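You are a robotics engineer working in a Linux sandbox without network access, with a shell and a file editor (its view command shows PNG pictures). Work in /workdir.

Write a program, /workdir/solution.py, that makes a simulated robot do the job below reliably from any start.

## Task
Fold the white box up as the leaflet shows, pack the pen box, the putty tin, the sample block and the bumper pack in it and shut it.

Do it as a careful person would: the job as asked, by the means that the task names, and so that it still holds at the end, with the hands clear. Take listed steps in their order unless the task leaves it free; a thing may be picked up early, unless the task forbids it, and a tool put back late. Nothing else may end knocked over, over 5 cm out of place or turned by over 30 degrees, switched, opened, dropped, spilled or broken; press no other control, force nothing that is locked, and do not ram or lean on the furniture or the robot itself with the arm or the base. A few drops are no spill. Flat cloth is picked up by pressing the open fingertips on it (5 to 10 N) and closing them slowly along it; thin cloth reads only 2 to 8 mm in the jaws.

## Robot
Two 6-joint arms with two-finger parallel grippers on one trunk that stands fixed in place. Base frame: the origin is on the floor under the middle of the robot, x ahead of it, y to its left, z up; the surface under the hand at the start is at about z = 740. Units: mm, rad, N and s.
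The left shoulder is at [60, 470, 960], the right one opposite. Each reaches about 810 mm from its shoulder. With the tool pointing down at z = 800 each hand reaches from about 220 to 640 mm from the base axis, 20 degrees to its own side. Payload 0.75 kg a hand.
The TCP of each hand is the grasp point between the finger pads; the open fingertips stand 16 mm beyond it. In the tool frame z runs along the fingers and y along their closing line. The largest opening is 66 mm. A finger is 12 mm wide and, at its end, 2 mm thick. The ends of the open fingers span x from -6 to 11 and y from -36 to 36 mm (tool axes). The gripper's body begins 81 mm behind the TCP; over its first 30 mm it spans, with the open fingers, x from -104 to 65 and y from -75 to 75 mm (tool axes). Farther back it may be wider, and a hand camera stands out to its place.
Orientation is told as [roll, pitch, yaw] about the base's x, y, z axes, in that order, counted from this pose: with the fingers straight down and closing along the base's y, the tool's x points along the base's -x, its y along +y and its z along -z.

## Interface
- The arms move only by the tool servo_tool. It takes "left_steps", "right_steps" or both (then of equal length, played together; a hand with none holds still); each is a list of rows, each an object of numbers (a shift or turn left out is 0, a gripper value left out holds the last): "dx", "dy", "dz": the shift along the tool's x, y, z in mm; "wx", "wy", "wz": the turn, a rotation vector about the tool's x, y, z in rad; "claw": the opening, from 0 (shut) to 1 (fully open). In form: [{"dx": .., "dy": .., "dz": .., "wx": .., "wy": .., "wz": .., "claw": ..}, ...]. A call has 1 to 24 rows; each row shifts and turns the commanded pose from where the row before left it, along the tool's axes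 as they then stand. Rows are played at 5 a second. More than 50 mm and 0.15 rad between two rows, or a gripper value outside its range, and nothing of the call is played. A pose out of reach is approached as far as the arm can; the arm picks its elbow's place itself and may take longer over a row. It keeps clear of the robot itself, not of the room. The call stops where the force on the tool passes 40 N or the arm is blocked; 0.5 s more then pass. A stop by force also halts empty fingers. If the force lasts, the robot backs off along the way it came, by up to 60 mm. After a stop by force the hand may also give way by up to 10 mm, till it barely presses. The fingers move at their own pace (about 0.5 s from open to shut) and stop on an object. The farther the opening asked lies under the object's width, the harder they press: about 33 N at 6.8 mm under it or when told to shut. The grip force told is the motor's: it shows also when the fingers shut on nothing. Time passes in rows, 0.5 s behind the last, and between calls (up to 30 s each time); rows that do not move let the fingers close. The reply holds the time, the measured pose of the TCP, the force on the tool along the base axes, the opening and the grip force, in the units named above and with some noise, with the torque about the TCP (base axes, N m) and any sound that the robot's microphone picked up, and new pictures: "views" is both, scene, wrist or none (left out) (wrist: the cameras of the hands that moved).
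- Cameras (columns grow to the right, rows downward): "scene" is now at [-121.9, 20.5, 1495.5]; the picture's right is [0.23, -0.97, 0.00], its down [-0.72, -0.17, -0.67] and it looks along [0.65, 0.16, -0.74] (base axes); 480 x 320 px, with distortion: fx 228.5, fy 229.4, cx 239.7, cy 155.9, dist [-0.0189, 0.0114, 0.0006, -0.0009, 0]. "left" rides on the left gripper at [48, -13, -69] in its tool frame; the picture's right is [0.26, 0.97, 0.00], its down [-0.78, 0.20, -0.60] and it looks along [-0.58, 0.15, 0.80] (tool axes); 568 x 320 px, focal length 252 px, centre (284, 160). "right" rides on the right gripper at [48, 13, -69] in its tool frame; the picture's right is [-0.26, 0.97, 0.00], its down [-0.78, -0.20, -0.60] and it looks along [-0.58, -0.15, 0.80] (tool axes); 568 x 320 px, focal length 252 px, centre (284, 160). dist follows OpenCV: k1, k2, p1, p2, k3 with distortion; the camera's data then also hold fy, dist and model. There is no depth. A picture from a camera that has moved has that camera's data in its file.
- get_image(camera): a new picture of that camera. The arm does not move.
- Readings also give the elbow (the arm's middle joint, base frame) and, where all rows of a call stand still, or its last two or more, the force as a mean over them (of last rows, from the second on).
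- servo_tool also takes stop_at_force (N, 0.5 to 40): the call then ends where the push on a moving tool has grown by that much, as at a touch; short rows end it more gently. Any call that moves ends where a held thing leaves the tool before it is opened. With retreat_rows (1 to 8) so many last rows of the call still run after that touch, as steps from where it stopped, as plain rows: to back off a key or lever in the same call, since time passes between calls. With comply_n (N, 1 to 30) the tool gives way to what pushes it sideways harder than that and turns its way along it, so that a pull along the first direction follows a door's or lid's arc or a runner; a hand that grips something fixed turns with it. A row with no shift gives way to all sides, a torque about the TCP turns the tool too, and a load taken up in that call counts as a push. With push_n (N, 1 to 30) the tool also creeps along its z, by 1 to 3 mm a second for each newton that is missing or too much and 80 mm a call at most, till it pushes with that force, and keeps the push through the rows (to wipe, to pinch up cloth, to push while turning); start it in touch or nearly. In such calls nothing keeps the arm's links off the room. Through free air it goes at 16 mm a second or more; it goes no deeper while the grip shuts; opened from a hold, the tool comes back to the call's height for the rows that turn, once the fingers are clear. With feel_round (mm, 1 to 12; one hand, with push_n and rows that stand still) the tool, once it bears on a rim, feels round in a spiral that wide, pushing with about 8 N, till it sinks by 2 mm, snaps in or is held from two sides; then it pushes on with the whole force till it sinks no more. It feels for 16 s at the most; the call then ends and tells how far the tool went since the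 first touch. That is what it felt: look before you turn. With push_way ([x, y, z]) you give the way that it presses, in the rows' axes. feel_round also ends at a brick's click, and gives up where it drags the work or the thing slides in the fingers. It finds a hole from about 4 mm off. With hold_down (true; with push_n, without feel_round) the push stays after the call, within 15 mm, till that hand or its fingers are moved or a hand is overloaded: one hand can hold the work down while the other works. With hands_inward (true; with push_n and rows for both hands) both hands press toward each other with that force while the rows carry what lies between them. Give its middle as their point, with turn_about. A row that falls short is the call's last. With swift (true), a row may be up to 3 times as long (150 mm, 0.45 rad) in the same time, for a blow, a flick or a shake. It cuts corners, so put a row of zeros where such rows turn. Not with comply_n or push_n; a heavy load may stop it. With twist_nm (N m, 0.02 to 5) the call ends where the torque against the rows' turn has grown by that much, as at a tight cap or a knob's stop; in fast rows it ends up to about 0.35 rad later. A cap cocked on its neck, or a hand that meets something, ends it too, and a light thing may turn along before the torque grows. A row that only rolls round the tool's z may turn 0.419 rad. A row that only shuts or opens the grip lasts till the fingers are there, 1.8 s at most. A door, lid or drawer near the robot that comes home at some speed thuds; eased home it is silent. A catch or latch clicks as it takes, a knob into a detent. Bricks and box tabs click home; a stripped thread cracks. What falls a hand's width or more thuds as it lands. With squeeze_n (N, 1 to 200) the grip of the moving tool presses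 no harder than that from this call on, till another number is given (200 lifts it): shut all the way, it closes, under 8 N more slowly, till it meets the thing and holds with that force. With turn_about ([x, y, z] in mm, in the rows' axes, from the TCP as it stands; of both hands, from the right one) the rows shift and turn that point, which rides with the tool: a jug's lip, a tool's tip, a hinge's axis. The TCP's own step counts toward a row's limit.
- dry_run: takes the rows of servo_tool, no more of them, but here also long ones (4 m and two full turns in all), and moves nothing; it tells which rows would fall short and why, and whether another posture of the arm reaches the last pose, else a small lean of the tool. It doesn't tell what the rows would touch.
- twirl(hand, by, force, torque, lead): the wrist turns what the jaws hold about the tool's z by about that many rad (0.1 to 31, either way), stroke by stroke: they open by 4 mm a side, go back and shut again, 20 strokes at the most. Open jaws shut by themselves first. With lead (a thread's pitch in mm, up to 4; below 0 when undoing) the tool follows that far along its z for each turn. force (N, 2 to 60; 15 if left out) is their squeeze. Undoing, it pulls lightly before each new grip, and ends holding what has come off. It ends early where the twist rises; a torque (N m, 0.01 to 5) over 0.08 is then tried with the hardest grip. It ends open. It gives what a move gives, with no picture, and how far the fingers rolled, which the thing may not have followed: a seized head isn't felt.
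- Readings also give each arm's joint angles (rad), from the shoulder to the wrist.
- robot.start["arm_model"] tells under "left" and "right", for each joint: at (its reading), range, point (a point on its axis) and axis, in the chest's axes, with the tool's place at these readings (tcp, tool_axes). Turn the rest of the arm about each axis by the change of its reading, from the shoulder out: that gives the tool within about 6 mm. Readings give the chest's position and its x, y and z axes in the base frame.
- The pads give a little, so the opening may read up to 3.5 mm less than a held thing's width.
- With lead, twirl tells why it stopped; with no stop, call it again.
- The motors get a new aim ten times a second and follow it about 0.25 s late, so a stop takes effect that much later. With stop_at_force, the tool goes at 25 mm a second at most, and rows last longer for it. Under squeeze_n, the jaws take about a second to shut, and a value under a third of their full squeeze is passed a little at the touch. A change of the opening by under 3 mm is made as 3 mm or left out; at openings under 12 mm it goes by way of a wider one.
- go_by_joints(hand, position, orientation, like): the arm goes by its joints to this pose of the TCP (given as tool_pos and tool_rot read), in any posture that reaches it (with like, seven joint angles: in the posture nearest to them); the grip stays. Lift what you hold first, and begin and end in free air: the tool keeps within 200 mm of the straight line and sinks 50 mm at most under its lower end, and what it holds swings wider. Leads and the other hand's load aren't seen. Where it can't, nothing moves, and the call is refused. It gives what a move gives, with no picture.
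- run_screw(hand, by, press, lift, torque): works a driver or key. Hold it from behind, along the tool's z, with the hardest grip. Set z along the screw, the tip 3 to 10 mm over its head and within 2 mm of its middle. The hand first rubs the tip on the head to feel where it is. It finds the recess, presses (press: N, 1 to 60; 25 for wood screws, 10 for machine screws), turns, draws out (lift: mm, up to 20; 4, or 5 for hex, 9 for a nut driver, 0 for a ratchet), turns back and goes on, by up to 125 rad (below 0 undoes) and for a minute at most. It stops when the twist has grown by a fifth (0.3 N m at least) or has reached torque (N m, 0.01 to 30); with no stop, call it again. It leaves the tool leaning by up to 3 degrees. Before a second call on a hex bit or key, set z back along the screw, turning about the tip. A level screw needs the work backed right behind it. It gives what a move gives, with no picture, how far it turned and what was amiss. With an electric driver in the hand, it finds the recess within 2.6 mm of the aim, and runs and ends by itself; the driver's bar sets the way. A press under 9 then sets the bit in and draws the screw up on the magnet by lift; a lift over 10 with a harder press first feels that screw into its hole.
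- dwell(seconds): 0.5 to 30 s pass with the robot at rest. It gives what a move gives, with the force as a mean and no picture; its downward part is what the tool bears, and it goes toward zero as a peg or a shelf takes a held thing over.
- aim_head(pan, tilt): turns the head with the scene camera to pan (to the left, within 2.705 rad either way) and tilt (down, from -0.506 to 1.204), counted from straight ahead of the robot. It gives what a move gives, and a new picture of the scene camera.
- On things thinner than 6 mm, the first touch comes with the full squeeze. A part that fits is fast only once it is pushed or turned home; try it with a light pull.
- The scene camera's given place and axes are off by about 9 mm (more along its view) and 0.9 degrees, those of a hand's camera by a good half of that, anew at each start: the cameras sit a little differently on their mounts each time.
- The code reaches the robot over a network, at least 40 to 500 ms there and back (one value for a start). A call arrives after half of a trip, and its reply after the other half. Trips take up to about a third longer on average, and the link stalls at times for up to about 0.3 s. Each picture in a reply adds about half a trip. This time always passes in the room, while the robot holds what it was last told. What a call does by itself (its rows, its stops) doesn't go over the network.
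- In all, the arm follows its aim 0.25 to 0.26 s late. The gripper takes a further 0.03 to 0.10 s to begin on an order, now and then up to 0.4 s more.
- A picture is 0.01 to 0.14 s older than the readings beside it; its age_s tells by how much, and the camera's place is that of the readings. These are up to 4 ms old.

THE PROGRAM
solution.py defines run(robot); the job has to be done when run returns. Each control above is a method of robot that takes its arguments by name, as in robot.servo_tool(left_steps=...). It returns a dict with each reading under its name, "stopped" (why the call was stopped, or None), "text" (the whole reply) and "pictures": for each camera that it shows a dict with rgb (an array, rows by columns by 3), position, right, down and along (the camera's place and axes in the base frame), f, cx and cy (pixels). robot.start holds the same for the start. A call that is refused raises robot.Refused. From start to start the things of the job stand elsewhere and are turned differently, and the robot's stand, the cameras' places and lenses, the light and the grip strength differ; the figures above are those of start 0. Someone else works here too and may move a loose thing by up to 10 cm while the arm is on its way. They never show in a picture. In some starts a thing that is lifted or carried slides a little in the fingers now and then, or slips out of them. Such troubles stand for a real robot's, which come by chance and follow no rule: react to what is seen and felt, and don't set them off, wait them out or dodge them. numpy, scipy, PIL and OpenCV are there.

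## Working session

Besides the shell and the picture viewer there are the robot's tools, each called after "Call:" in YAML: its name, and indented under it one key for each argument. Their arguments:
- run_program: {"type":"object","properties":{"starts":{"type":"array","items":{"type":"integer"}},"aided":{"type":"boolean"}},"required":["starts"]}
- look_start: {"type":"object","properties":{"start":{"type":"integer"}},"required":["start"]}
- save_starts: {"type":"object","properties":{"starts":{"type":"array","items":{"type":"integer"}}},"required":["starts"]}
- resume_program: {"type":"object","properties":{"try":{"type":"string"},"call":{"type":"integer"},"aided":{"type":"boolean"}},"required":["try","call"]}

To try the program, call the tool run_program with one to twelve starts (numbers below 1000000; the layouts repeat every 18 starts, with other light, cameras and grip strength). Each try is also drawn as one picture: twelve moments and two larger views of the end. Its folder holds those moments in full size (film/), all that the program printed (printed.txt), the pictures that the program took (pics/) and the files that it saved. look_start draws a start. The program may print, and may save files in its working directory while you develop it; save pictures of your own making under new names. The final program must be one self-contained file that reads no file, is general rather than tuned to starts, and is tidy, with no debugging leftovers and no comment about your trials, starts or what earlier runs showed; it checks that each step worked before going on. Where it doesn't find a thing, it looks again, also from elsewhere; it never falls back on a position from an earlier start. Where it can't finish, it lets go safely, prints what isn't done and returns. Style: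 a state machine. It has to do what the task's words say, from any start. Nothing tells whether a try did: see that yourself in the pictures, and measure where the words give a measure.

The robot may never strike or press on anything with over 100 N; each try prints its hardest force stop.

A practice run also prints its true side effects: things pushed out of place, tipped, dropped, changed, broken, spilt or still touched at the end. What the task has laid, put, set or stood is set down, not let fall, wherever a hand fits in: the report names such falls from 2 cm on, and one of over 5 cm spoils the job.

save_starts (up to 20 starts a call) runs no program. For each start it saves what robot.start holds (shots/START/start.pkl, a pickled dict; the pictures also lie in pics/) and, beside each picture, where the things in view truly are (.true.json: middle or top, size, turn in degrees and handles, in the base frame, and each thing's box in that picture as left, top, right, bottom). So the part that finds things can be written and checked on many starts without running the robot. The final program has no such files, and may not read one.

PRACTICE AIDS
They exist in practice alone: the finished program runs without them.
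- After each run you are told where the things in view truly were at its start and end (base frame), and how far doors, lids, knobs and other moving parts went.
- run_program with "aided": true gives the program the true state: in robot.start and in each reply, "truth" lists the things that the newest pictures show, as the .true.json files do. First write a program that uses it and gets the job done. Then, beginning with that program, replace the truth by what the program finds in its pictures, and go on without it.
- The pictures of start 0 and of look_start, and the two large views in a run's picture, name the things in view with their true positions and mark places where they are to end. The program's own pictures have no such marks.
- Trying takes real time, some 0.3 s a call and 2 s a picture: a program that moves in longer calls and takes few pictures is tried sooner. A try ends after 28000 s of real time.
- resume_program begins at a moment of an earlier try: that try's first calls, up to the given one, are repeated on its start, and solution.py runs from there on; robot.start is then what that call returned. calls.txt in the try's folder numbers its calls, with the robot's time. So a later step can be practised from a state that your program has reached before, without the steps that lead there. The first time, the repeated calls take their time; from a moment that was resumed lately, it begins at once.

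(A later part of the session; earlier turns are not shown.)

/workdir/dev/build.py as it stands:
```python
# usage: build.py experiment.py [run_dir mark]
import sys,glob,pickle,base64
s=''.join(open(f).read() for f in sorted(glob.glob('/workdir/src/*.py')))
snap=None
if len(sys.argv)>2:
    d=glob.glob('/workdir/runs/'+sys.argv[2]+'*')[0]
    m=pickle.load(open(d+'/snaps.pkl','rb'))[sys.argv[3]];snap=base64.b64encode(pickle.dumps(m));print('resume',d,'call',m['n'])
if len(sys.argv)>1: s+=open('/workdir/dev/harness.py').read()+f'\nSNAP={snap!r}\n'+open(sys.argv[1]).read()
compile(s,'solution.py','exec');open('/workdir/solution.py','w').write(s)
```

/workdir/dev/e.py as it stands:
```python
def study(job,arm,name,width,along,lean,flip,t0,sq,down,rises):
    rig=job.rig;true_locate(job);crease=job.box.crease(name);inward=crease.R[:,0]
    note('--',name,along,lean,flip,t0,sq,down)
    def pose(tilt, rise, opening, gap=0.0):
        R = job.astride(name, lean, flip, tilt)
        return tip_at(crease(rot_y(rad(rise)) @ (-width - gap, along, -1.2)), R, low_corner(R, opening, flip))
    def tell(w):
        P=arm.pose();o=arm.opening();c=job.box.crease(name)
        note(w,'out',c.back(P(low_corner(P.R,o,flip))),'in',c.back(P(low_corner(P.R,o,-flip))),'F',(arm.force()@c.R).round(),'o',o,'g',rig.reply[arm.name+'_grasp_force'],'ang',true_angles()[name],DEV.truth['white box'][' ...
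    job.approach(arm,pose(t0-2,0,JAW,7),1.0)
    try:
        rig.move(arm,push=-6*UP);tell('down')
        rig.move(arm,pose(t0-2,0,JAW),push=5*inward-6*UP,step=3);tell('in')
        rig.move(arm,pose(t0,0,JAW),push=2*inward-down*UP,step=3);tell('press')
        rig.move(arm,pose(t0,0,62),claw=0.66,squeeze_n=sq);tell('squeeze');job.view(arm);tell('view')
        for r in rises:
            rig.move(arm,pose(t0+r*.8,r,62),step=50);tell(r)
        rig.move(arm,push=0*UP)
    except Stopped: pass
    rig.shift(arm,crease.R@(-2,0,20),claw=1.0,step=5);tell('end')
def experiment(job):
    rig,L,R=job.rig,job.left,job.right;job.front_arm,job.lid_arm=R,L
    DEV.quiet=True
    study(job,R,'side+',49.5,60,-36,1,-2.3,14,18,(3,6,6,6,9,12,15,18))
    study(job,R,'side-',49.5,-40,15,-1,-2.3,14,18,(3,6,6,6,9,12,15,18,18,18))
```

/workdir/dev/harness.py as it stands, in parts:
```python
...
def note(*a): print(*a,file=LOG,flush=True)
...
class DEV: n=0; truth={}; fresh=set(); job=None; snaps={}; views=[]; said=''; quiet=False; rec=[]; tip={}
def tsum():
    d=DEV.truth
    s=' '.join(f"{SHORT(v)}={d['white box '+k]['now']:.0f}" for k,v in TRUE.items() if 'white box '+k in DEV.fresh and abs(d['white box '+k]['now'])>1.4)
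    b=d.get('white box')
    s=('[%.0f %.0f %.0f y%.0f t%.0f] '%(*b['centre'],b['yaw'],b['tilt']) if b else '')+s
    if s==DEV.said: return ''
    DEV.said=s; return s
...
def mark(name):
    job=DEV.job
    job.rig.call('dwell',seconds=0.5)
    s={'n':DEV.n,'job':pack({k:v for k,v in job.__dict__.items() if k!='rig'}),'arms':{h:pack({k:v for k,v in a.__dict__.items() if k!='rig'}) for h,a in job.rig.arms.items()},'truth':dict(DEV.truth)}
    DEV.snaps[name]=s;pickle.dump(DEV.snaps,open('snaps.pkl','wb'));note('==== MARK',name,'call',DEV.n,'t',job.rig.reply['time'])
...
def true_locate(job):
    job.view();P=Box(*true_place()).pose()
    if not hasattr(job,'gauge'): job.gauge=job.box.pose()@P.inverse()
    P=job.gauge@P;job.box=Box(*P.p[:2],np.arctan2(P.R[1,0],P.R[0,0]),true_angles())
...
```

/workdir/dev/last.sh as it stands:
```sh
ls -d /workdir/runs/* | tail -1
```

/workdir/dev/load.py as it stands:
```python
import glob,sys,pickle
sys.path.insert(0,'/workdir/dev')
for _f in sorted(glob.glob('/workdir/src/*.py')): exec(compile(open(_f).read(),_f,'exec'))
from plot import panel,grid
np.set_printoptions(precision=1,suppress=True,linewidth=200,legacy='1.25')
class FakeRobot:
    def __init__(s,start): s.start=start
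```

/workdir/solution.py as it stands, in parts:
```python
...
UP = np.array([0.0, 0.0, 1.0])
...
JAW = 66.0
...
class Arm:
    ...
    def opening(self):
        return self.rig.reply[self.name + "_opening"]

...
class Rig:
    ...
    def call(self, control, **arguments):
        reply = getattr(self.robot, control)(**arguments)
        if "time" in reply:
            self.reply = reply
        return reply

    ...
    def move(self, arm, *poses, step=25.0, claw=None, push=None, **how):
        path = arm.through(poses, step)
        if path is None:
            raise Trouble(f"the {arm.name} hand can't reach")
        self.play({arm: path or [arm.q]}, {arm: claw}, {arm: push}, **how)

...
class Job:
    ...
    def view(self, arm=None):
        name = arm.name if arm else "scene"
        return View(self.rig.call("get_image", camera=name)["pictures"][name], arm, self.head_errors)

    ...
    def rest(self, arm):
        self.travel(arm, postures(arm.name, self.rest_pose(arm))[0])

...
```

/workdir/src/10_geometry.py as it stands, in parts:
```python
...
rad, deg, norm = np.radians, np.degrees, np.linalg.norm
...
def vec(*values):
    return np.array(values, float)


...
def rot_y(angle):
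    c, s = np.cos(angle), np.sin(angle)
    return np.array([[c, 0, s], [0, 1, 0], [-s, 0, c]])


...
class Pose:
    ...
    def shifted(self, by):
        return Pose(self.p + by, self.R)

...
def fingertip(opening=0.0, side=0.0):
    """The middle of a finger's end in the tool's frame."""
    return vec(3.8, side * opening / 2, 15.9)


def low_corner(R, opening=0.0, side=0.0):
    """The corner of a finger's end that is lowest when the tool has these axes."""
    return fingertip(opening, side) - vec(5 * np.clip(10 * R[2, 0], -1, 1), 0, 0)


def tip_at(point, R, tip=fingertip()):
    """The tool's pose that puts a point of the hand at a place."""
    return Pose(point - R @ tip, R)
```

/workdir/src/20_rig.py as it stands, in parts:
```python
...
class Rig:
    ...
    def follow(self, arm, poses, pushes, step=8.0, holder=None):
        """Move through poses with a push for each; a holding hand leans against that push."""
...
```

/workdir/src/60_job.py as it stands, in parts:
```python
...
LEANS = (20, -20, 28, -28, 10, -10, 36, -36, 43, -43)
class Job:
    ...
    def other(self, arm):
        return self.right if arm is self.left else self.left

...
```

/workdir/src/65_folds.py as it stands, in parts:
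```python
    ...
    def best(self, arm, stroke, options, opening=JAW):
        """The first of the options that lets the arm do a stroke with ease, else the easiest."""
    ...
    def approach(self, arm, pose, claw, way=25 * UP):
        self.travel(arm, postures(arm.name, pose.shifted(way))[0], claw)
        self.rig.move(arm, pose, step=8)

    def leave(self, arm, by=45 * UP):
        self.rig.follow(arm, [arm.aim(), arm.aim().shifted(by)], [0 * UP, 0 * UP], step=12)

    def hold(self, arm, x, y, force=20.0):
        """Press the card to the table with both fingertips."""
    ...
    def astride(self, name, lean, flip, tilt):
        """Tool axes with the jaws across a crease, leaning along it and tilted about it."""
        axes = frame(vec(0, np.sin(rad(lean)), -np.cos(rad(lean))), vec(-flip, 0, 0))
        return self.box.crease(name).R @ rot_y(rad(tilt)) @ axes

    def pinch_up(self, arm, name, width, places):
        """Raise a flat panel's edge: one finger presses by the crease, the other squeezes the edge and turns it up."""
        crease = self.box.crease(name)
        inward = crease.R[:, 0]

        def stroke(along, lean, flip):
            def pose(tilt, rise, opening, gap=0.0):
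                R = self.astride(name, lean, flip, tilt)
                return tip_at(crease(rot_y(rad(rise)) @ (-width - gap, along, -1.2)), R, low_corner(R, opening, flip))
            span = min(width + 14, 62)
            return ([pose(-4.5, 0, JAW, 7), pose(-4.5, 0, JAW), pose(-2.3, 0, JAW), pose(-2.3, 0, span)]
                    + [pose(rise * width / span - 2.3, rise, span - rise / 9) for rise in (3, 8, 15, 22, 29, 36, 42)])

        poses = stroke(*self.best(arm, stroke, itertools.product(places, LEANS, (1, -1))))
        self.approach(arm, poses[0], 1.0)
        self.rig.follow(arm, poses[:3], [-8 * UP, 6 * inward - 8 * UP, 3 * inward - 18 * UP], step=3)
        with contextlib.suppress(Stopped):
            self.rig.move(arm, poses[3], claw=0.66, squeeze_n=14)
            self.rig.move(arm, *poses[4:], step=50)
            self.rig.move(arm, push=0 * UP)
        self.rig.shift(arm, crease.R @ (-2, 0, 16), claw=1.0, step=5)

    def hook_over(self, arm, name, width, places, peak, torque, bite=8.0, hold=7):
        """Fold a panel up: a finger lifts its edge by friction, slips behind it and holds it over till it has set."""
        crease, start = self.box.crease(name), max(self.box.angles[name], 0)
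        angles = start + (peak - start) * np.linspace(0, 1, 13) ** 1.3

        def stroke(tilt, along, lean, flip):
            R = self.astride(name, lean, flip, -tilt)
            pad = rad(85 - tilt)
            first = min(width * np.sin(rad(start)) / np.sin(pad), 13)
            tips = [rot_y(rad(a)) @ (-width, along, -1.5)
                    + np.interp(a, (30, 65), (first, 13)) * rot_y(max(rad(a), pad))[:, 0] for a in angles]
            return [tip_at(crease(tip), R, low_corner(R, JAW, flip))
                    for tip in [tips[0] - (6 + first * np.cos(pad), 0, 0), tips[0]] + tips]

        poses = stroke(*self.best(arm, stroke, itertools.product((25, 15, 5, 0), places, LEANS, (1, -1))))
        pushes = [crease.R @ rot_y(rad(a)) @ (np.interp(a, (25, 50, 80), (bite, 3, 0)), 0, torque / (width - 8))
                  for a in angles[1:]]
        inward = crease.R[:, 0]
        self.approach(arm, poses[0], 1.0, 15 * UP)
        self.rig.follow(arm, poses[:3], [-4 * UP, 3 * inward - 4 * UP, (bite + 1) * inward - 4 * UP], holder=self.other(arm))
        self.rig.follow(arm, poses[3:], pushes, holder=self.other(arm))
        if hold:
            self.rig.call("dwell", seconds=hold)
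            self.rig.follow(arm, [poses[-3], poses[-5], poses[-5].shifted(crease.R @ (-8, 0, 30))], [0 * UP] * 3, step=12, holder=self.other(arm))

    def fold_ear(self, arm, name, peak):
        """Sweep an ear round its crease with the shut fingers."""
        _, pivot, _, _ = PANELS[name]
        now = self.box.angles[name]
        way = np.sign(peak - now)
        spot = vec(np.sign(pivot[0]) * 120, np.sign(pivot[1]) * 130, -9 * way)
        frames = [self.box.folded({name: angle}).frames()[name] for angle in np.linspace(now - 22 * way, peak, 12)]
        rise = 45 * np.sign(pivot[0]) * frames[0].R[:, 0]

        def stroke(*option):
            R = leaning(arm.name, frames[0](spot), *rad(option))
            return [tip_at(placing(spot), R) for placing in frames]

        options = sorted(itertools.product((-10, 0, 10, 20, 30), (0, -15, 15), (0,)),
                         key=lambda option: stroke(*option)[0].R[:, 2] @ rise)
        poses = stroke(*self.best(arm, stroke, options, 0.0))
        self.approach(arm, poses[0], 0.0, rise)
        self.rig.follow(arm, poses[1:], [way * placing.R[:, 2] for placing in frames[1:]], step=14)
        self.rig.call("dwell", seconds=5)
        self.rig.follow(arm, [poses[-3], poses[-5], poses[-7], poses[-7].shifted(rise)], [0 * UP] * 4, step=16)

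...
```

```bash
cd /workdir && cat $(dev/last.sh)/log.txt; cd dev; python3 show.py - 2 1
```

```text
-- side+ 60 -36 1 -2.3 14 18
down out [-55.6  57.2  -0.3] in [10.  57.5  4.4] F [2. 1. 9.] o 65.8 g 0.1 ang 0.0 [422.0, -48.0]
in out [-42.6  57.5  -1.2] in [23.1 58.9  4.5] F [-7.  1.  4.] o 66.0 g 0.0 ang -0.0 [416.0, -46.0]
press out [-41.2  55.1  -0.7] in [22.9 57.   2.3] F [ 3.  3. 26.] o 64.2 g 0.1 ang 0.0 [414.0, -46.0]
squeeze out [-41.   55.7  -0.4] in [12.7 56.1  2.5] F [ 3.  1. 19.] o 53.8 g 5.1 ang 0.0 [414.0, -46.0]
view out [-41.   55.7  -0.4] in [12.7 56.1  2.5] F [ 3.  1. 19.] o 53.8 g 5.1 ang 0.1 [414.0, -46.0]
3 out [-37.7  57.9   1. ] in [ 9.3 57.8  1.5] F [-9. -3. 10.] o 47.0 g 6.2 ang 2.4 [412.0, -47.0]
6 out [-37.4  57.4   3.9] in [ 9.3 57.5  2.5] F [-7. -3. 12.] o 46.7 g 5.6 ang 4.1 [412.0, -47.0]
6 out [-37.5  57.6   3.6] in [ 9.2 57.6  2.2] F [-7. -3. 11.] o 46.7 g 5.5 ang 4.2 [412.0, -47.0]
6 out [-37.5  57.6   3.6] in [ 9.2 57.6  2.2] F [-7. -3. 11.] o 46.7 g 5.1 ang 4.2 [412.0, -47.0]
9 out [-36.6  57.8   5.2] in [10.  57.8  2. ] F [-8. -3. 10.] o 46.7 g 5.6 ang 6.4 [411.0, -47.0]
12 out [-34.   58.    6.9] in [ 9.4 58.3  2. ] F [-7. -1. 12.] o 43.7 g 0.1 ang -0.0 [411.0, -47.0]
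15 out [-33.5  57.9   8.6] in [ 9.4 58.3  2. ] F [-7. -3. 10.] o 43.4 g 0.1 ang -0.0 [411.0, -47.0]
18 out [-32.3  57.6   9.9] in [10.3 58.   1.6] F [-6. -2. 10.] o 43.4 g 0.1 ang -0.0 [411.0, -47.0]
end out [-51.1  61.3  33. ] in [13.  61.  19.6] F [ 1.  0. -3.] o 65.5 g 0.1 ang 0.0 [412.0, -47.0]
-- side- -40 15 -1 -2.3 14 18
down out [-56.6 -41.2  -0.8] in [  8.5 -41.3   3.8] F [-0. -1. 11.] o 65.3 g 0.0 ang 0.0 [412.0, -47.0]
in out [-53.9 -41.2  -0.8] in [ 12.  -41.1   3.5] F [-12.  -6.  16.] o 66.0 g 1.3 ang 0.0 [412.0, -47.0]
press out [-50.1 -41.2  -0.6] in [ 14.7 -41.1   1.6] F [-6. -6. 23.] o 64.8 g 0.1 ang 0.0 [412.0, -47.0]
squeeze out [-47.8 -41.7  -0.8] in [  6.8 -41.8   1.1] F [-1.  3. 12.] o 54.6 g 9.3 ang 0.5 [412.0, -47.0]
view out [-47.8 -41.7  -0.8] in [  6.8 -41.8   1.1] F [-1.  3. 12.] o 54.6 g 9.3 ang 0.9 [412.0, -47.0]
3 out [-45.8 -41.3   2.2] in [  1.1 -41.5   1.7] F [-10.  -5.  24.] o 46.9 g 8.0 ang 2.8 [413.0, -47.0]
6 out [-45.2 -41.4   4. ] in [  0.9 -41.3   1.7] F [-9. -8. 25.] o 46.2 g 6.4 ang 4.9 [414.0, -47.0]
6 out [-44.9 -41.    4. ] in [  1.1 -40.9   1.7] F [-9. -6. 23.] o 46.1 g 9.4 ang 5.0 [414.0, -47.0]
6 out [-45.4 -41.2   4.1] in [  0.7 -41.    1.7] F [-10.  -7.  24.] o 46.1 g 10.0 ang 5.0 [414.0, -47.0]
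9 out [-45.1 -41.2   5.9] in [  0.8 -41.1   1.5] F [-9. -7. 24.] o 46.1 g 9.6 ang 7.4 [414.0, -47.0]
12 out [-43.5 -40.7   7.5] in [  1.6 -40.6   1.5] F [-9. -6. 23.] o 45.5 g 8.2 ang 8.7 [415.0, -47.0]
15 out [-39.9 -40.    9.1] in [  1.5 -40.1   2. ] F [-7. -4. 20.] o 42.0 g 0.1 ang 0.0 [415.0, -47.0]
18 out [-39.3 -39.9  10.2] in [  1.6 -40.    1.5] F [-9. -4. 22.] o 41.8 g 0.1 ang 0.0 [415.0, -47.0]
18 out [-39.6 -40.1  10.2] in [  1.1 -40.2   1.6] F [-8. -4. 21.] o 41.6 g 0.1 ang 0.0 [415.0, -47.0]
18 out [-39.  -39.5  10.7] in [  1.7 -39.5   2. ] F [-8. -5. 21.] o 41.6 g 0.2 ang 0.0 [416.0, -47.0]
end out [-51.5 -39.4  34.6] in [ 12.9 -39.3  20.7] F [ 2.  3. -1.] o 65.8 g 0.0 ang 0.0 [418.0, -46.0]Traceback (most recent call last):
  File "/workdir/dev/show.py", line 2, in <module>
    from load import *
  File "/workdir/dev/load.py", line 3, in <module>
    for _f in sorted(glob.glob('/workdir/src/*.py')): exec(compile(open(_f).read(),_f,'exec'))
                                                           ~~~~~~~^^^^^^^^^^^^^^^^^^^^^^^^^^^
  File "/workdir/src/65_folds.py", line 4
    def best(self, arm, stroke, options, opening=JAW):
IndentationError: unexpected indent
```

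View /workdir/pics/a.png

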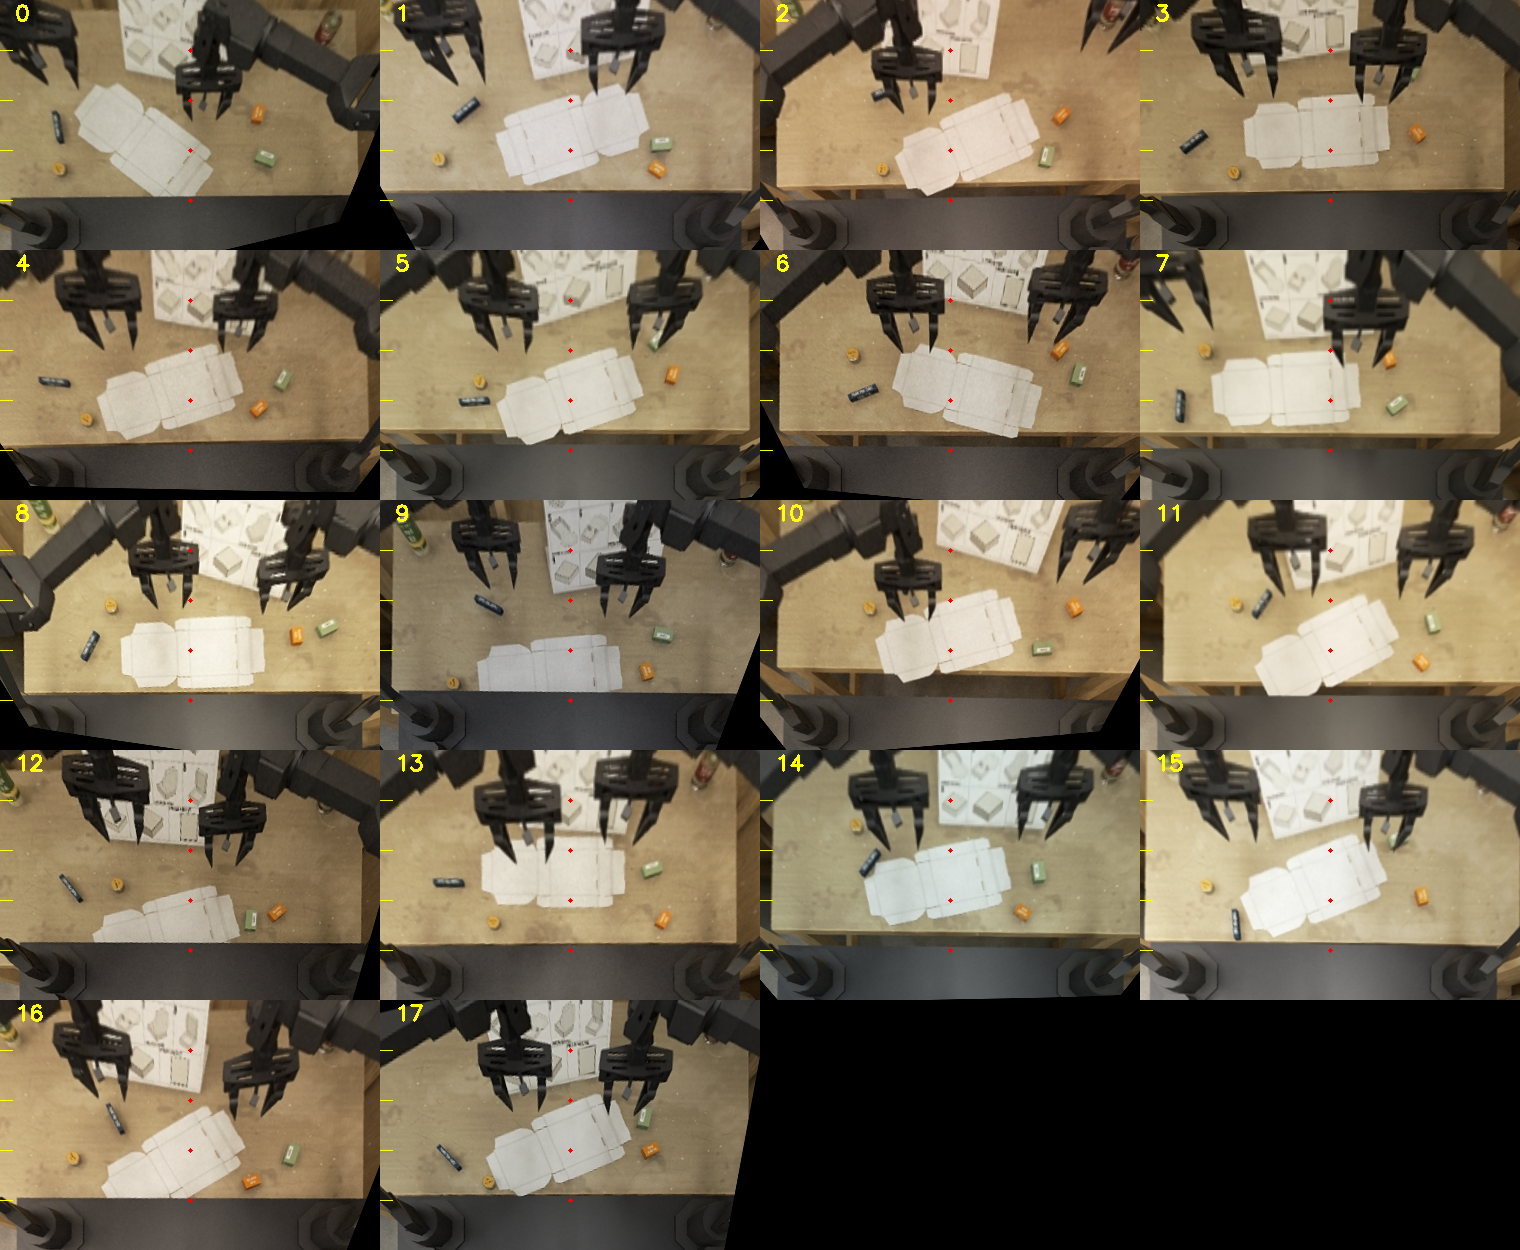

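```bash
cd /workdir && sed -i "s|^for _f in sorted.*|exec(compile(''.join(open(_f).read() for _f in sorted(glob.glob('/workdir/src/*.py'))),'/workdir/solution.py','exec'))|" dev/load.py && rm pics/a.png && python3 - <<'E'
s=open('dev/e.py').read()
s=s.replace("claw=0.66,squeeze_n=sq);tell('squeeze');job.view(arm);tell('view')","claw=0.45,squeeze_n=sq);tell('squeeze');rig.call('dwell',seconds=1);tell('wait');job.view(arm)")
s=s.replace("rig.move(arm,pose(t0-2,0,JAW),push=5*inward-6*UP,step=3);tell('in')","rig.move(arm,pose(t0-2,0,JAW),push=2*inward-6*UP,step=3)").replace(";tell('down')","")
s=s.replace("push=2*inward-down*UP","push=-down*UP").replace("pose(t0,0,62)","pose(t0,0,54,4)").replace("pose(t0+r*.8,r,62)","pose(t0+r,r,49)")
s=s.replace(";tell(r)",";tell(r)\n            if arm.opening()<38: break")
s=s[:s.index("    study(job,R,'side+'")]+'''    A=(6,12,18,25,32)
    study(job,R,'side+',49.5,60,-36,1,-3.3,22,18,A)
    study(job,R,'side-',49.5,-40,15,-1,-3.3,22,18,A)
    study(job,R,'inner',45.3,0,20,-1,-3.3,16,16,A)
    job.rest(R)
    study(job,L,'wing-',39,0,-10,1,-4,16,18,A)
    study(job,L,'wing+',39,0,20,-1,-4,30,18,A)
'''
s=s.replace("if arm.opening()<38","if arm.opening()<width-9").replace("claw=0.45","claw=(width-18)/66").replace("pose(t0,0,54,4)","pose(t0,0,width+4,4)").replace("pose(t0+r,r,49)","pose(t0+r,r,width)")
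open('dev/e.py','w').write(s)
E
python3 dev/build.py dev/e.py 029 placed
```

```text
resume /workdir/runs/029_start3 call 65
```

Call:
resume_program:
  try: "029_start3"
  call: 65
  aided: true

```text
start 3: the program ran to its end; ended at 248 s after 61 calls; force stops 0; side effects: none; picture: runs/033_start3/film.png
truly, at the start (base frame, mm): white box middle [463.0, -21.0, 741.0], turned 3.0 degrees; pen box middle [423.0, 545.0, 750.0], turned 126.0 degrees; white box inside top [463.0, -20.0, 743.0], turned 3.0 degrees; putty tin middle [298.0, 387.0, 750.0], turned 30.0 degrees; sample block middle [692.0, -318.0, 749.0], turned 151.0 degrees; bumper pack middle [443.0, -331.0, 750.0], turned -142.0 degrees; white box left front ear middle [354.0, -150.0, 741.0], turned to -0.0 degrees (shut 90.0, open 0.0); white box left side middle [347.0, -28.0, 741.0], turned to 0.0 degrees (shut 90.0, open 0.0); white box front wall middle [470.0, -142.0, 741.0], turned to -0.0 degrees (shut 90.0, open 0.0); white box wall top middle [471.0, -170.0, 741.0], turned to -0.0 degrees (shut 90.0, open 0.0); white box inner wall middle [473.0, -198.0, 741.0], turned to 0.0 degrees (shut 90.0, open 0.0); white box left lid wing middle [343.0, 213.0, 741.0], turned to 0.0 degrees (shut 90.0, open 0.0); white box left back ear middle [340.0, 93.0, 741.0], turned to 0.0 degrees (shut 90.0, open 0.0); white box lid middle [449.0, 216.0, 741.0], turned to 0.0 degrees (shut 90.0, open 0.0); white box back wall middle [456.0, 100.0, 741.0], turned to -0.0 degrees (shut 90.0, open 0.0); white box right front ear middle [586.0, -137.0, 741.0], turned to -0.0 degrees (shut 90.0, open 0.0)
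truly, at the end (base frame, mm): white box middle [415.0, -52.0, 742.0], turned 4.0 degrees; pen box middle [423.0, 545.0, 750.0], turned 126.0 degrees; white box inside top [415.0, -51.0, 743.0], turned 4.0 degrees; putty tin middle [298.0, 387.0, 750.0], turned 30.0 degrees; sample block middle [692.0, -318.0, 749.0], turned 151.0 degrees; bumper pack middle [443.0, -331.0, 750.0], turned -142.0 degrees; white box right lid wing middle [504.0, 195.0, 741.0], turned to 0.0 degrees (shut 90.0, open 0.0); white box lid middle [399.0, 184.0, 741.0], turned to 0.0 degrees (shut 90.0, open 0.0); white box right back ear middle [523.0, 76.0, 742.0], turned to 0.0 degrees (shut 90.0, open 0.0); white box lid flap middle [391.0, 296.0, 742.0], turned to 0.1 degrees (shut 90.0, open 0.0); white box back wall middle [407.0, 69.0, 742.0], turned to -0.0 degrees (shut 90.0, open 0.0); white box left lid wing middle [292.0, 180.0, 742.0], turned to 0.0 degrees (shut 90.0, open 0.0); white box right side middle [531.0, -44.0, 742.0], turned to 0.1 degrees (shut 90.0, open 0.0); white box left back ear middle [291.0, 60.0, 742.0], turned to 0.0 degrees (shut 90.0, open 0.0); leaflet middle [850.0, 122.0, 873.0], turned -82.0 degrees; white box left side middle [299.0, -60.0, 742.0], turned to 0.0 degrees (shut 90.0, open 0.0)
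truly, parts that move: white box left front ear turns from 90 (shut) to 0 (open) degrees: -0 at the start, -0 to -0 on the way, 0 at the end; white box left side turns from 90 (shut) to 0 (open) degrees: 0 at the start, 0 to 0 on the way, 0 at the end; white box front wall turns from 90 (shut) to 0 (open) degrees: -0 at the start, -0 to 0.1 on the way, 0 at the end; white box wall top turns from 90 (shut) to 0 (open) degrees: -0 at the start, -0.3 to -0 on the way, -0.1 at the end; white box inner wall turns from 90 (shut) to 0 (open) degrees: 0 at the start, 0 to 0.8 on the way, 0.1 at the end; white box left lid wing turns from 90 (shut) to 0 (open) degrees: 0 at the start, 0 to 0.8 on the way, 0 at the end; white box left back ear turns from 90 (shut) to 0 (open) degrees: 0 at the start, 0 to 0 on the way, 0 at the end; white box lid turns from 90 (shut) to 0 (open) degrees: 0 at the start, 0 to 0.1 on the way, 0 at the end
```

```bash
cd /workdir && cat $(dev/last.sh)/log.txt; cd dev; python3 show.py - 3 .8
```

```text
-- side+ 60 -36 1 -3.3 22 18
press out [-49.8  60.8  -1. ] in [14.9 61.1  2.4] F [ 0.  0. 21.] o 64.8 g 0.0 ang 0.0 [422.0, -48.0]
squeeze out [-48.2  61.   -0.7] in [-11.2  60.3   1.6] F [-1. -1. 17.] o 37.0 g 13.2 ang 0.3 [421.0, -48.0]
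wait out [-48.1  61.   -0.7] in [-11.7  60.3   1.6] F [ 1. -1. 18.] o 36.5 g 12.1 ang 0.2 [421.0, -48.0]
6 out [-41.5  62.2   3.6] in [-10.8  61.9   2.2] F [-8. -4.  9.] o 30.8 g 0.1 ang -0.0 [419.0, -48.0]
end out [-58.4  58.6  24.1] in [ 7.2 58.8 21. ] F [-1.  0. -3.] o 65.6 g 0.0 ang 0.0 [419.0, -48.0]
-- side- -40 15 -1 -3.3 22 18
press out [-56.3 -40.3  -0.7] in [  9.2 -40.2   1.9] F [-4. -3. 22.] o 65.6 g 0.1 ang 0.0 [419.0, -48.0]
squeeze out [-47.8 -43.1   0.1] in [-13.3 -43.    1.8] F [ 2.  2. 14.] o 34.6 g 6.8 ang -0.0 [418.0, -49.0]
wait out [-48.  -43.3  -0.3] in [-13.9 -43.2   1.4] F [ 1.  2. 13.] o 34.1 g 5.7 ang -0.0 [418.0, -49.0]
6 out [-44.2 -42.4   3.9] in [-13.6 -42.2   2.2] F [-6. -7. 25.] o 30.7 g 0.0 ang -0.0 [418.0, -49.0]
end out [-59.6 -39.4  23.8] in [  6.1 -39.5  20.3] F [ 2.  2. -3.] o 65.8 g 0.2 ang 0.0 [419.0, -48.0]
-- inner 0 20 -1 -3.3 16 16
press out [-53.8   1.1  -1.3] in [12.1 -0.6  1.7] F [-7. 12. 26.] o 66.0 g 0.4 ang -0.0 [419.0, -48.0]
squeeze out [-50.1   0.3  -0.8] in [-2.7  0.1  1.9] F [-2.  3. 14.] o 47.5 g 8.2 ang 0.2 [419.0, -53.0]
wait out [-48.2  -1.7  -0.1] in [-11.5  -1.9   1.9] F [-4.  3. 13.] o 36.8 g 13.0 ang 0.8 [420.0, -51.0]
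6 out [-41.   -2.7   3.1] in [-12.7  -2.8   1.7] F [-7.  9. 24.] o 28.3 g 0.0 ang 0.3 [420.0, -51.0]
end out [-57.9   1.2  23.8] in [ 8.   0.9 20.5] F [ 3. -4. -3.] o 66.0 g 0.1 ang 0.1 [420.0, -49.0]
-- wing- 0 -10 1 -4 16 18
press out [-47.2   0.7  -1.1] in [18.8  0.5  2.1] F [-4.  3. 24.] o 66.0 g 0.1 ang 0.0 [420.0, -49.0]
squeeze out [-44.5   2.2  -0.6] in [-11.1   1.8   1.3] F [ 1. -3. 11.] o 33.5 g 8.7 ang 0.8 [417.0, -48.0]
wait out [-44.    2.2  -0.5] in [-15.4   1.8   1.2] F [-2.  0. 15.] o 28.7 g 13.5 ang 0.6 [417.0, -48.0]
6 out [-36.3   1.6   2.3] in [-16.1   1.3   1.3] F [-6.  4. 23.] o 20.2 g 0.1 ang 0.0 [417.0, -48.0]
end out [-54.4   0.7  23.5] in [11.3  0.7 21.1] F [ 3. -1. -2.] o 65.8 g 0.1 ang 0.0 [419.0, -50.0]
-- wing+ 0 20 -1 -4 30 18
press out [-38.4  -2.   -1.9] in [26.1 -2.7  2.8] F [ 1. -0. 22.] o 64.6 g 0.0 ang 0.0 [418.0, -50.0]
squeeze out [-28.   -2.7  -1. ] in [-4.9 -2.7  1.3] F [ 8. -5. 24.] o 23.2 g 5.5 ang -0.0 [415.0, -52.0]
wait out [-27.6  -2.9  -2. ] in [-4.5 -2.9  0.3] F [ 9. -6. 25.] o 23.2 g 5.3 ang -0.0 [415.0, -52.0]
6 out [-26.8  -3.6   1.4] in [-4.6 -3.7  1.1] F [-1.  0. 13.] o 22.2 g 3.2 ang -0.0 [415.0, -52.0]
end out [-53.4  -0.1  22.5] in [12.4 -0.1 20.3] F [-0.  1. -2.] o 65.9 g 0.0 ang 0.0 [415.0, -52.0]
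```

```bash
cd /workdir
cat > dev/e.py <<'E'
def experiment(job):
    rig,L,R=job.rig,job.left,job.right;job.front_arm,job.lid_arm=R,L
    DEV.quiet=True
    for n in ('front ear-','front ear+'):
        job.fold_ear(R,n,125);true_locate(job);note(tsum())
    mark('ears');DEV.quiet=False
    job.hook_over(R,'front',101,(0,),88,140,6,0);true_locate(job);job.view(R)
    mark('front')
E
sed -i 's/\[-4 \* UP, 3 \* inward - 4 \* UP, (bite + 1) \* inward - 4 \* UP\]/[-5 * UP, 4 * inward - 6 * UP, (bite + 2) * inward - 10 * UP]/' src/65_folds.py
python3 dev/build.py dev/e.py 030 sides
```

```text
resume /workdir/runs/030_start3 call 101
```

Call:
resume_program:
  try: "030_start3"
  call: 101
  aided: true

```text
start 3: the program ran to its end; ended at 302 s after 20 calls; force stops 0; side effects: kit box is still touched; picture: runs/034_start3/film.png
truly, at the start (base frame, mm): white box middle [463.0, -21.0, 741.0], turned 3.0 degrees; pen box middle [423.0, 545.0, 750.0], turned 126.0 degrees; white box inside top [463.0, -20.0, 743.0], turned 3.0 degrees; putty tin middle [298.0, 387.0, 750.0], turned 30.0 degrees; sample block middle [692.0, -318.0, 749.0], turned 151.0 degrees; bumper pack middle [443.0, -331.0, 750.0], turned -142.0 degrees; white box left front ear middle [354.0, -150.0, 741.0], turned to -0.0 degrees (shut 90.0, open 0.0); white box left side middle [347.0, -28.0, 741.0], turned to 0.0 degrees (shut 90.0, open 0.0); white box front wall middle [470.0, -142.0, 741.0], turned to -0.0 degrees (shut 90.0, open 0.0); white box wall top middle [471.0, -170.0, 741.0], turned to -0.0 degrees (shut 90.0, open 0.0); white box inner wall middle [473.0, -198.0, 741.0], turned to 0.0 degrees (shut 90.0, open 0.0); white box left lid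 wing middle [343.0, 213.0, 741.0], turned to 0.0 degrees (shut 90.0, open 0.0); white box left back ear middle [340.0, 93.0, 741.0], turned to 0.0 degrees (shut 90.0, open 0.0); white box lid middle [449.0, 216.0, 741.0], turned to 0.0 degrees (shut 90.0, open 0.0); white box back wall middle [456.0, 100.0, 741.0], turned to -0.0 degrees (shut 90.0, open 0.0); white box right front ear middle [586.0, -137.0, 741.0], turned to -0.0 degrees (shut 90.0, open 0.0)
truly, at the end (base frame, mm): white box middle [418.0, -43.0, 741.0], turned 1.0 degrees; pen box middle [423.0, 545.0, 750.0], turned 126.0 degrees; white box inside top [418.0, -42.0, 743.0], turned 1.0 degrees; putty tin middle [298.0, 387.0, 750.0], turned 30.0 degrees; sample block middle [692.0, -318.0, 749.0], turned 151.0 degrees; bumper pack middle [443.0, -331.0, 750.0], turned -142.0 degrees; white box back wall middle [416.0, 78.0, 742.0], turned to 0.0 degrees (shut 90.0, open 0.0); white box left side middle [317.0, -45.0, 764.0], turned to 68.3 degrees (shut 90.0, open 0.0); white box left front ear middle [344.0, -147.0, 775.0], turned to 71.4 degrees (shut 90.0, open 0.0); white box right front ear middle [494.0, -144.0, 775.0], turned to 73.8 degrees (shut 90.0, open 0.0); white box right side middle [519.0, -42.0, 764.0], turned to 66.3 degrees (shut 90.0, open 0.0); white box left back ear middle [316.0, 76.0, 764.0], turned to 0.0 degrees (shut 90.0, open 0.0); white box front wall middle [419.0, -165.0, 742.0], turned to 1.0 degrees (shut 90.0, open 0.0); white box wall top middle [419.0, -193.0, 742.0], turned to -0.6 degrees (shut 90.0, open 0.0); white box inner wall middle [420.0, -220.0, 742.0], turned to -0.8 degrees (shut 90.0, open 0.0); white box lid middle [415.0, 194.0, 742.0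], turned to -0.1 degrees (shut 90.0, open 0.0)
truly, parts that move: white box left front ear turns from 90 (shut) to 0 (open) degrees: -0 at the start, -0 to 124.2 on the way, 71.4 at the end; white box left side turns from 90 (shut) to 0 (open) degrees: 0 at the start, 0 to 119.6 on the way, 68.3 at the end; white box front wall turns from 90 (shut) to 0 (open) degrees: -0 at the start, -0 to 1 on the way, 1 at the end; white box wall top turns from 90 (shut) to 0 (open) degrees: -0 at the start, -0.6 to -0 on the way, -0.6 at the end; white box inner wall turns from 90 (shut) to 0 (open) degrees: 0 at the start, -0.8 to 0 on the way, -0.8 at the end; white box left lid wing turns from 90 (shut) to 0 (open) degrees: 0 at the start, 0 to 0 on the way, 0 at the end; white box left back ear turns from 90 (shut) to 0 (open) degrees: 0 at the start, 0 to 0 on the way, 0 at the end; white box lid turns from 90 (shut) to 0 (open) degrees: 0 at the start, -0.1 to 0 on the way, -0.1 at the end
```

```bash
cd /workdir && cat $(dev/last.sh)/log.txt; cd dev; python3 show.py - 2 1
```

```text
best right 1.0 (10, 15, 0)
[418 -44 741 y1 t0] s-=68 s+=64 fe-=72
best right 1.0 (0, 15, 0)
[418 -44 741 y1 t0] s-=68 s+=66 fe-=72 fe+=74
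==== MARK ears call 114 t 288.2
best right 1.0 (25, 0, 20, -1)
115 R7 [ -4.5 -173.9 29.8] e[0.2 0.4 0.8] F[ 4 2 -2] o66.0 g0   
116 R2 [ -5. -174.9 15.6] e[-0.3 -0.6 1.6] F[-6 -4 7] o66.0 g0   
117 L5 [-0.6 47.9 3.7] e[-5. 0.7 -0.3] F[ 2 4 12] o66.0 g0 R5 [ -3.5 -173.1 15.2] e[ 1.2 -4.8 1.2] F[ -3 -18 22] o66.0 g0   
118 L24 [-2. 48.3 3. ] e[-6.3 1.1 -1. ] F[-1 1 23] o66.0 g0 R24 [ -9.8 -65.1 104.1] e[-5.1 6.7 0.7] F[-5 -3 -1] o66.0 g0   [418 -43 741 y1 t0] s-=68 s+=66 fe-=71 fe+=74
==== MARK front call 121 t 301.8
```

```bash
cd /workdir
python3 - <<'E'
p='src/10_geometry.py';s=open(p).read()
s=s.replace("    return fingertip(opening, side) - vec(5 * np.clip(10 * R[2, 0], -1, 1), 0, 0)","""    across = np.clip(side - 2 * np.clip(10 * R[2, 1], -1, 1), side - 1, side + 1) if side else -np.clip(20 * R[2, 1], -2, 2)
    return fingertip(opening, side) + vec(-5 * np.clip(10 * R[2, 0], -1, 1), 1.3 * across, 0)""")
open(p,'w').write(s)
p='src/65_folds.py';s=open(p).read()
a=s.index("    def pinch_up");b=s.index("    def fold_ear")
s=s[:a]+'''    def touch_down(self, arm, pose, claw):
        """Set a fingertip down on what should be at a pose. Returns how much higher that really is."""
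        self.approach(arm, pose.shifted(UP), claw, 18 * UP)
        self.rig.move(arm, pose, push=-9 * UP)
        return (arm.pose().p - pose.p) * UP

    def lift(self, arm, name, width, along, peak=42.0, bite=11.0):
        """Raise a flat panel by friction: a finger presses into its edge and goes up with it."""
        crease, holder = self.box.crease(name), self.other(arm)
        angles = rad(peak) * np.linspace(0, 1, 8) ** 1.4

        def stroke(lean, flip):
            R = self.astride(name, lean, flip, -7)
            tips = [vec(-width - 6, along, -1.2)] + [rot_y(a) @ (-width, along, -1.2) for a in angles]
            tilts = np.r_[-7, 0.9 * deg(angles) * min(1, 50 / width) - 7] if False else [-7] * 9
            return [tip_at(crease(tip), R, low_corner(R, JAW, flip)) for tip in tips]

        poses = stroke(*self.best(arm, stroke, itertools.product(LEANS, (1, -1))))
        higher = self.touch_down(arm, poses[0], 1.0)
        poses, inward = [pose.shifted(higher) for pose in poses], crease.R[:, 0]
        self.rig.follow(arm, [poses[0], poses[1], poses[1]], [-3 * UP, 5 * inward - 3 * UP, bite * inward - 5 * UP], holder=holder)
        self.rig.follow(arm, poses[2:], [crease.R @ rot_y(a) @ (bite, 0, 140 / width) for a in angles[1:]], holder=holder)
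        self.rig.follow(arm, [poses[-1], poses[-2].shifted(crease.R @ (-15, 0, 5))], [0 * UP] * 2, holder=holder)

    def hook_over(self, arm, name, width, places, peak, torque, hold=7):
        """Fold a panel whose edge stands off the table with a finger behind it, and hold it over till it has set."""
        crease, start, holder = self.box.crease(name), self.box.angles[name], self.other(arm)
        angles = np.linspace(start, peak, 12)

        def stroke(tilt, along, lean, flip):
            R = self.astride(name, lean, flip, -tilt)
            pad = rad(85 - tilt)
            first = np.clip(width * np.sin(rad(start)) / np.sin(pad) - 2.5, 0, 13)
            tips = [rot_y(rad(a)) @ (-width, along, -1.5)
                    + np.interp(a, (30, 65), (first, 13)) * rot_y(max(rad(a), pad))[:, 0] for a in angles]
            return [tip_at(crease(tip), R, low_corner(R, JAW, flip))
                    for tip in [tips[0] - (10 + first * np.cos(pad), 0, 0)] + tips]

        poses = stroke(*self.best(arm, stroke, itertools.product((25, 15, 5, 0), places, LEANS, (1, -1))))
        pushes = [crease.R @ rot_y(rad(a)) @ (np.interp(a, (30, 80), (4, 0)), 0, torque / (width - 8)) for a in angles]
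        self.approach(arm, poses[0], 1.0, 15 * UP)
        self.rig.follow(arm, poses[1:], pushes, holder=holder)
        if hold:
            self.rig.call("dwell", seconds=hold)
            self.rig.follow(arm, [poses[-3], poses[-6], poses[-6].shifted(crease.R @ (-8, 0, 30))], [0 * UP] * 3, step=12, holder=holder)

'''+s[b:]
s=s.replace("            tilts = np.r_[-7, 0.9 * deg(angles) * min(1, 50 / width) - 7] if False else [-7] * 9\n","")
open(p,'w').write(s)
E
cat > dev/e.py <<'E'
def experiment(job):
    rig,L,R=job.rig,job.left,job.right;job.front_arm,job.lid_arm=R,L
    job.lift(R,'front',101,0,35,8);true_locate(job)
    if job.box.angles['front']<4: return
    mark('lifted')
    job.hook_over(R,'front',101,(0,),90,140,0);true_locate(job);job.view(R)
    mark('front')
E
python3 dev/build.py dev/e.py 034 ears
```

```text
resume /workdir/runs/034_start3 call 114
```

Call:
resume_program:
  try: "034_start3"
  call: 114
  aided: true

```text
start 3: the program ran to its end; ended at 301 s after 7 calls; force stops 0; side effects: kit box is still touched; picture: runs/035_start3/film.png
truly, at the start (base frame, mm): white box middle [463.0, -21.0, 741.0], turned 3.0 degrees; pen box middle [423.0, 545.0, 750.0], turned 126.0 degrees; white box inside top [463.0, -20.0, 743.0], turned 3.0 degrees; putty tin middle [298.0, 387.0, 750.0], turned 30.0 degrees; sample block middle [692.0, -318.0, 749.0], turned 151.0 degrees; bumper pack middle [443.0, -331.0, 750.0], turned -142.0 degrees; white box left front ear middle [354.0, -150.0, 741.0], turned to -0.0 degrees (shut 90.0, open 0.0); white box left side middle [347.0, -28.0, 741.0], turned to 0.0 degrees (shut 90.0, open 0.0); white box front wall middle [470.0, -142.0, 741.0], turned to -0.0 degrees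 (shut 90.0, open 0.0); white box wall top middle [471.0, -170.0, 741.0], turned to -0.0 degrees (shut 90.0, open 0.0); white box inner wall middle [473.0, -198.0, 741.0], turned to 0.0 degrees (shut 90.0, open 0.0); white box left lid wing middle [343.0, 213.0, 741.0], turned to 0.0 degrees (shut 90.0, open 0.0); white box left back ear middle [340.0, 93.0, 741.0], turned to 0.0 degrees (shut 90.0, open 0.0); white box lid middle [449.0, 216.0, 741.0], turned to 0.0 degrees (shut 90.0, open 0.0); white box back wall middle [456.0, 100.0, 741.0], turned to -0.0 degrees (shut 90.0, open 0.0); white box right front ear middle [586.0, -137.0, 741.0], turned to -0.0 degrees (shut 90.0, open 0.0)
truly, at the end (base frame, mm): white box middle [419.0, -43.0, 741.0], turned 1.0 degrees; pen box middle [423.0, 545.0, 750.0], turned 126.0 degrees; white box inside top [419.0, -41.0, 743.0], turned 1.0 degrees; putty tin middle [298.0, 387.0, 750.0], turned 30.0 degrees; bumper pack middle [443.0, -331.0, 750.0], turned -142.0 degrees; white box inner wall middle [423.0, -219.0, 746.0], turned to -1.4 degrees (shut 90.0, open 0.0); white box back wall middle [416.0, 78.0, 741.0], turned to 0.0 degrees (shut 90.0, open 0.0); white box wall top middle [422.0, -192.0, 742.0], turned to 9.6 degrees (shut 90.0, open 0.0); white box front wall middle [421.0, -164.0, 741.0], turned to -0.0 degrees (shut 90.0, open 0.0); white box right front ear middle [497.0, -144.0, 775.0], turned to 71.3 degrees (shut 90.0, open 0.0); white box left front ear middle [346.0, -147.0, 775.0], turned to 71.4 degrees (shut 90.0, open 0.0); white box left side middle [318.0, -45.0, 764.0], turned to 68.3 degrees (shut 90.0, open 0.0); white box right side middle [520.0, -41.0, 764.0], turned to 66.3 degrees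 (shut 90.0, open 0.0); white box left back ear middle [316.0, 75.0, 764.0], turned to 0.0 degrees (shut 90.0, open 0.0); white box right back ear middle [517.0, 80.0, 764.0], turned to 0.0 degrees (shut 90.0, open 0.0); white box lid middle [413.0, 194.0, 742.0], turned to -0.0 degrees (shut 90.0, open 0.0)
truly, parts that move: white box left front ear turns from 90 (shut) to 0 (open) degrees: -0 at the start, -0 to 124.2 on the way, 71.4 at the end; white box left side turns from 90 (shut) to 0 (open) degrees: 0 at the start, 0 to 74.3 on the way, 68.3 at the end; white box front wall turns from 90 (shut) to 0 (open) degrees: -0 at the start, -0 to -0 on the way, -0 at the end; white box wall top turns from 90 (shut) to 0 (open) degrees: -0 at the start, -0 to 9.6 on the way, 9.6 at the end; white box inner wall turns from 90 (shut) to 0 (open) degrees: 0 at the start, -1.4 to 0 on the way, -1.4 at the end; white box left lid wing turns from 90 (shut) to 0 (open) degrees: 0 at the start, 0 to 0 on the way, 0 at the end; white box left back ear turns from 90 (shut) to 0 (open) degrees: 0 at the start, 0 to 0 on the way, 0 at the end; white box lid turns from 90 (shut) to 0 (open) degrees: 0 at the start, 0 to 0 on the way, -0 at the end
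```

```bash
cd /workdir && cat $(dev/last.sh)/log.txt; cd dev; python3 show.py - 3 .8
```

```text
best right 1.0 (20, -1)
115 R7 [ -4.9 -168. 23.8] e[-0.2 0.4 -0.1] F[ 5 2 -2] o66.0 g0   [418 -44 741 y1 t0] s-=68 s+=66 fe-=72 fe+=71
116 R3 [ -7.2 -168.8 5.1] e[-2.5 -0.4 -0.7] F[-3 -2 3] o66.0 g0   
117 R2 [ -7. -169. 5.] e[-2.3 -0.7 0.2] F[-3 -2 17] o65.8 g0   
118 L5 [-0.5 47.7 4.3] e[-4.9 0.5 0.3] F[ 1 7 13] o66.0 g0 R5 [ -4.1 -163.9 4.8] e[ 0.6 -1.6 -0.2] F[ -6 -17 12] o66.1 g0   
119 L12 [-1.5 48.3 3. ] e[-5.8 1.1 -1. ] F[ 0 5 13] o66.0 g0 R12 [ -21.9 -116.4 61.2] e[-17.2 28.4 -2. ] F[ 0 0 -2] o66.0 g0   [419 -43 741 y1 t0] s-=68 s+=66 fe-=71 fe+=71 rim=10
120 L6 [-1.4 48.5 3. ] e[-5.7 1.3 -1. ] F[ 2 -3 22] o66.0 g0 R6 [ -4.4 -166. 58.2] e[ 0.3 -0. 0.3] F[ 5 3 -1] o66.0 g0   
```

```bash
cd /workdir && cat >> dev/harness.py <<'E'
def planar(job,arm,name,along,lean,flip,tilt,u,z,opening=JAW,side=None):
    R=job.astride(name,lean,flip,-tilt)
    return tip_at(job.box.crease(name)((u,along,z)),R,fingertip(opening,flip if side is None else side))
E
cat > dev/e.py <<'E'
def experiment(job):
    rig,L,R=job.rig,job.left,job.right;job.front_arm,job.lid_arm=R,L
    DEV.quiet=True
    job.leave(L);job.hold(L,0,80);true_locate(job)
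    job.lift(R,'rim',52,0,42,11);true_locate(job);note(tsum())
    mark('lifted');DEV.quiet=False
    DEV.tip['right']=fingertip(40,-1)
    P=lambda t,u,z:planar(job,R,'front',0,20,-1,t,u,z,40)
    job.approach(R,P(35,-112,2),40/66)
    for t,u,z,f in ((35,-94,2,(2,1)),(35,-82,14,(2,2)),(35,-68,32,(1.5,1.5)),(35,-52,50,(1.5,1)),(30,-32,64,(2,.5)),(25,-10,70,(2,0)),(20,10,68,(2,-1)),(15,25,60,(2,-2)),(10,33,48,(1,-4)),(5,30,34,(-1,-5))):
        rig.move(R,P(t,u,z),push=job.box.crease('front').R@(f[0],0,f[1]),step=10)
    job.view(R);job.view(L);mark('front')
E
python3 dev/build.py dev/e.py 034 ears
```

```text
resume /workdir/runs/034_start3 call 114
```

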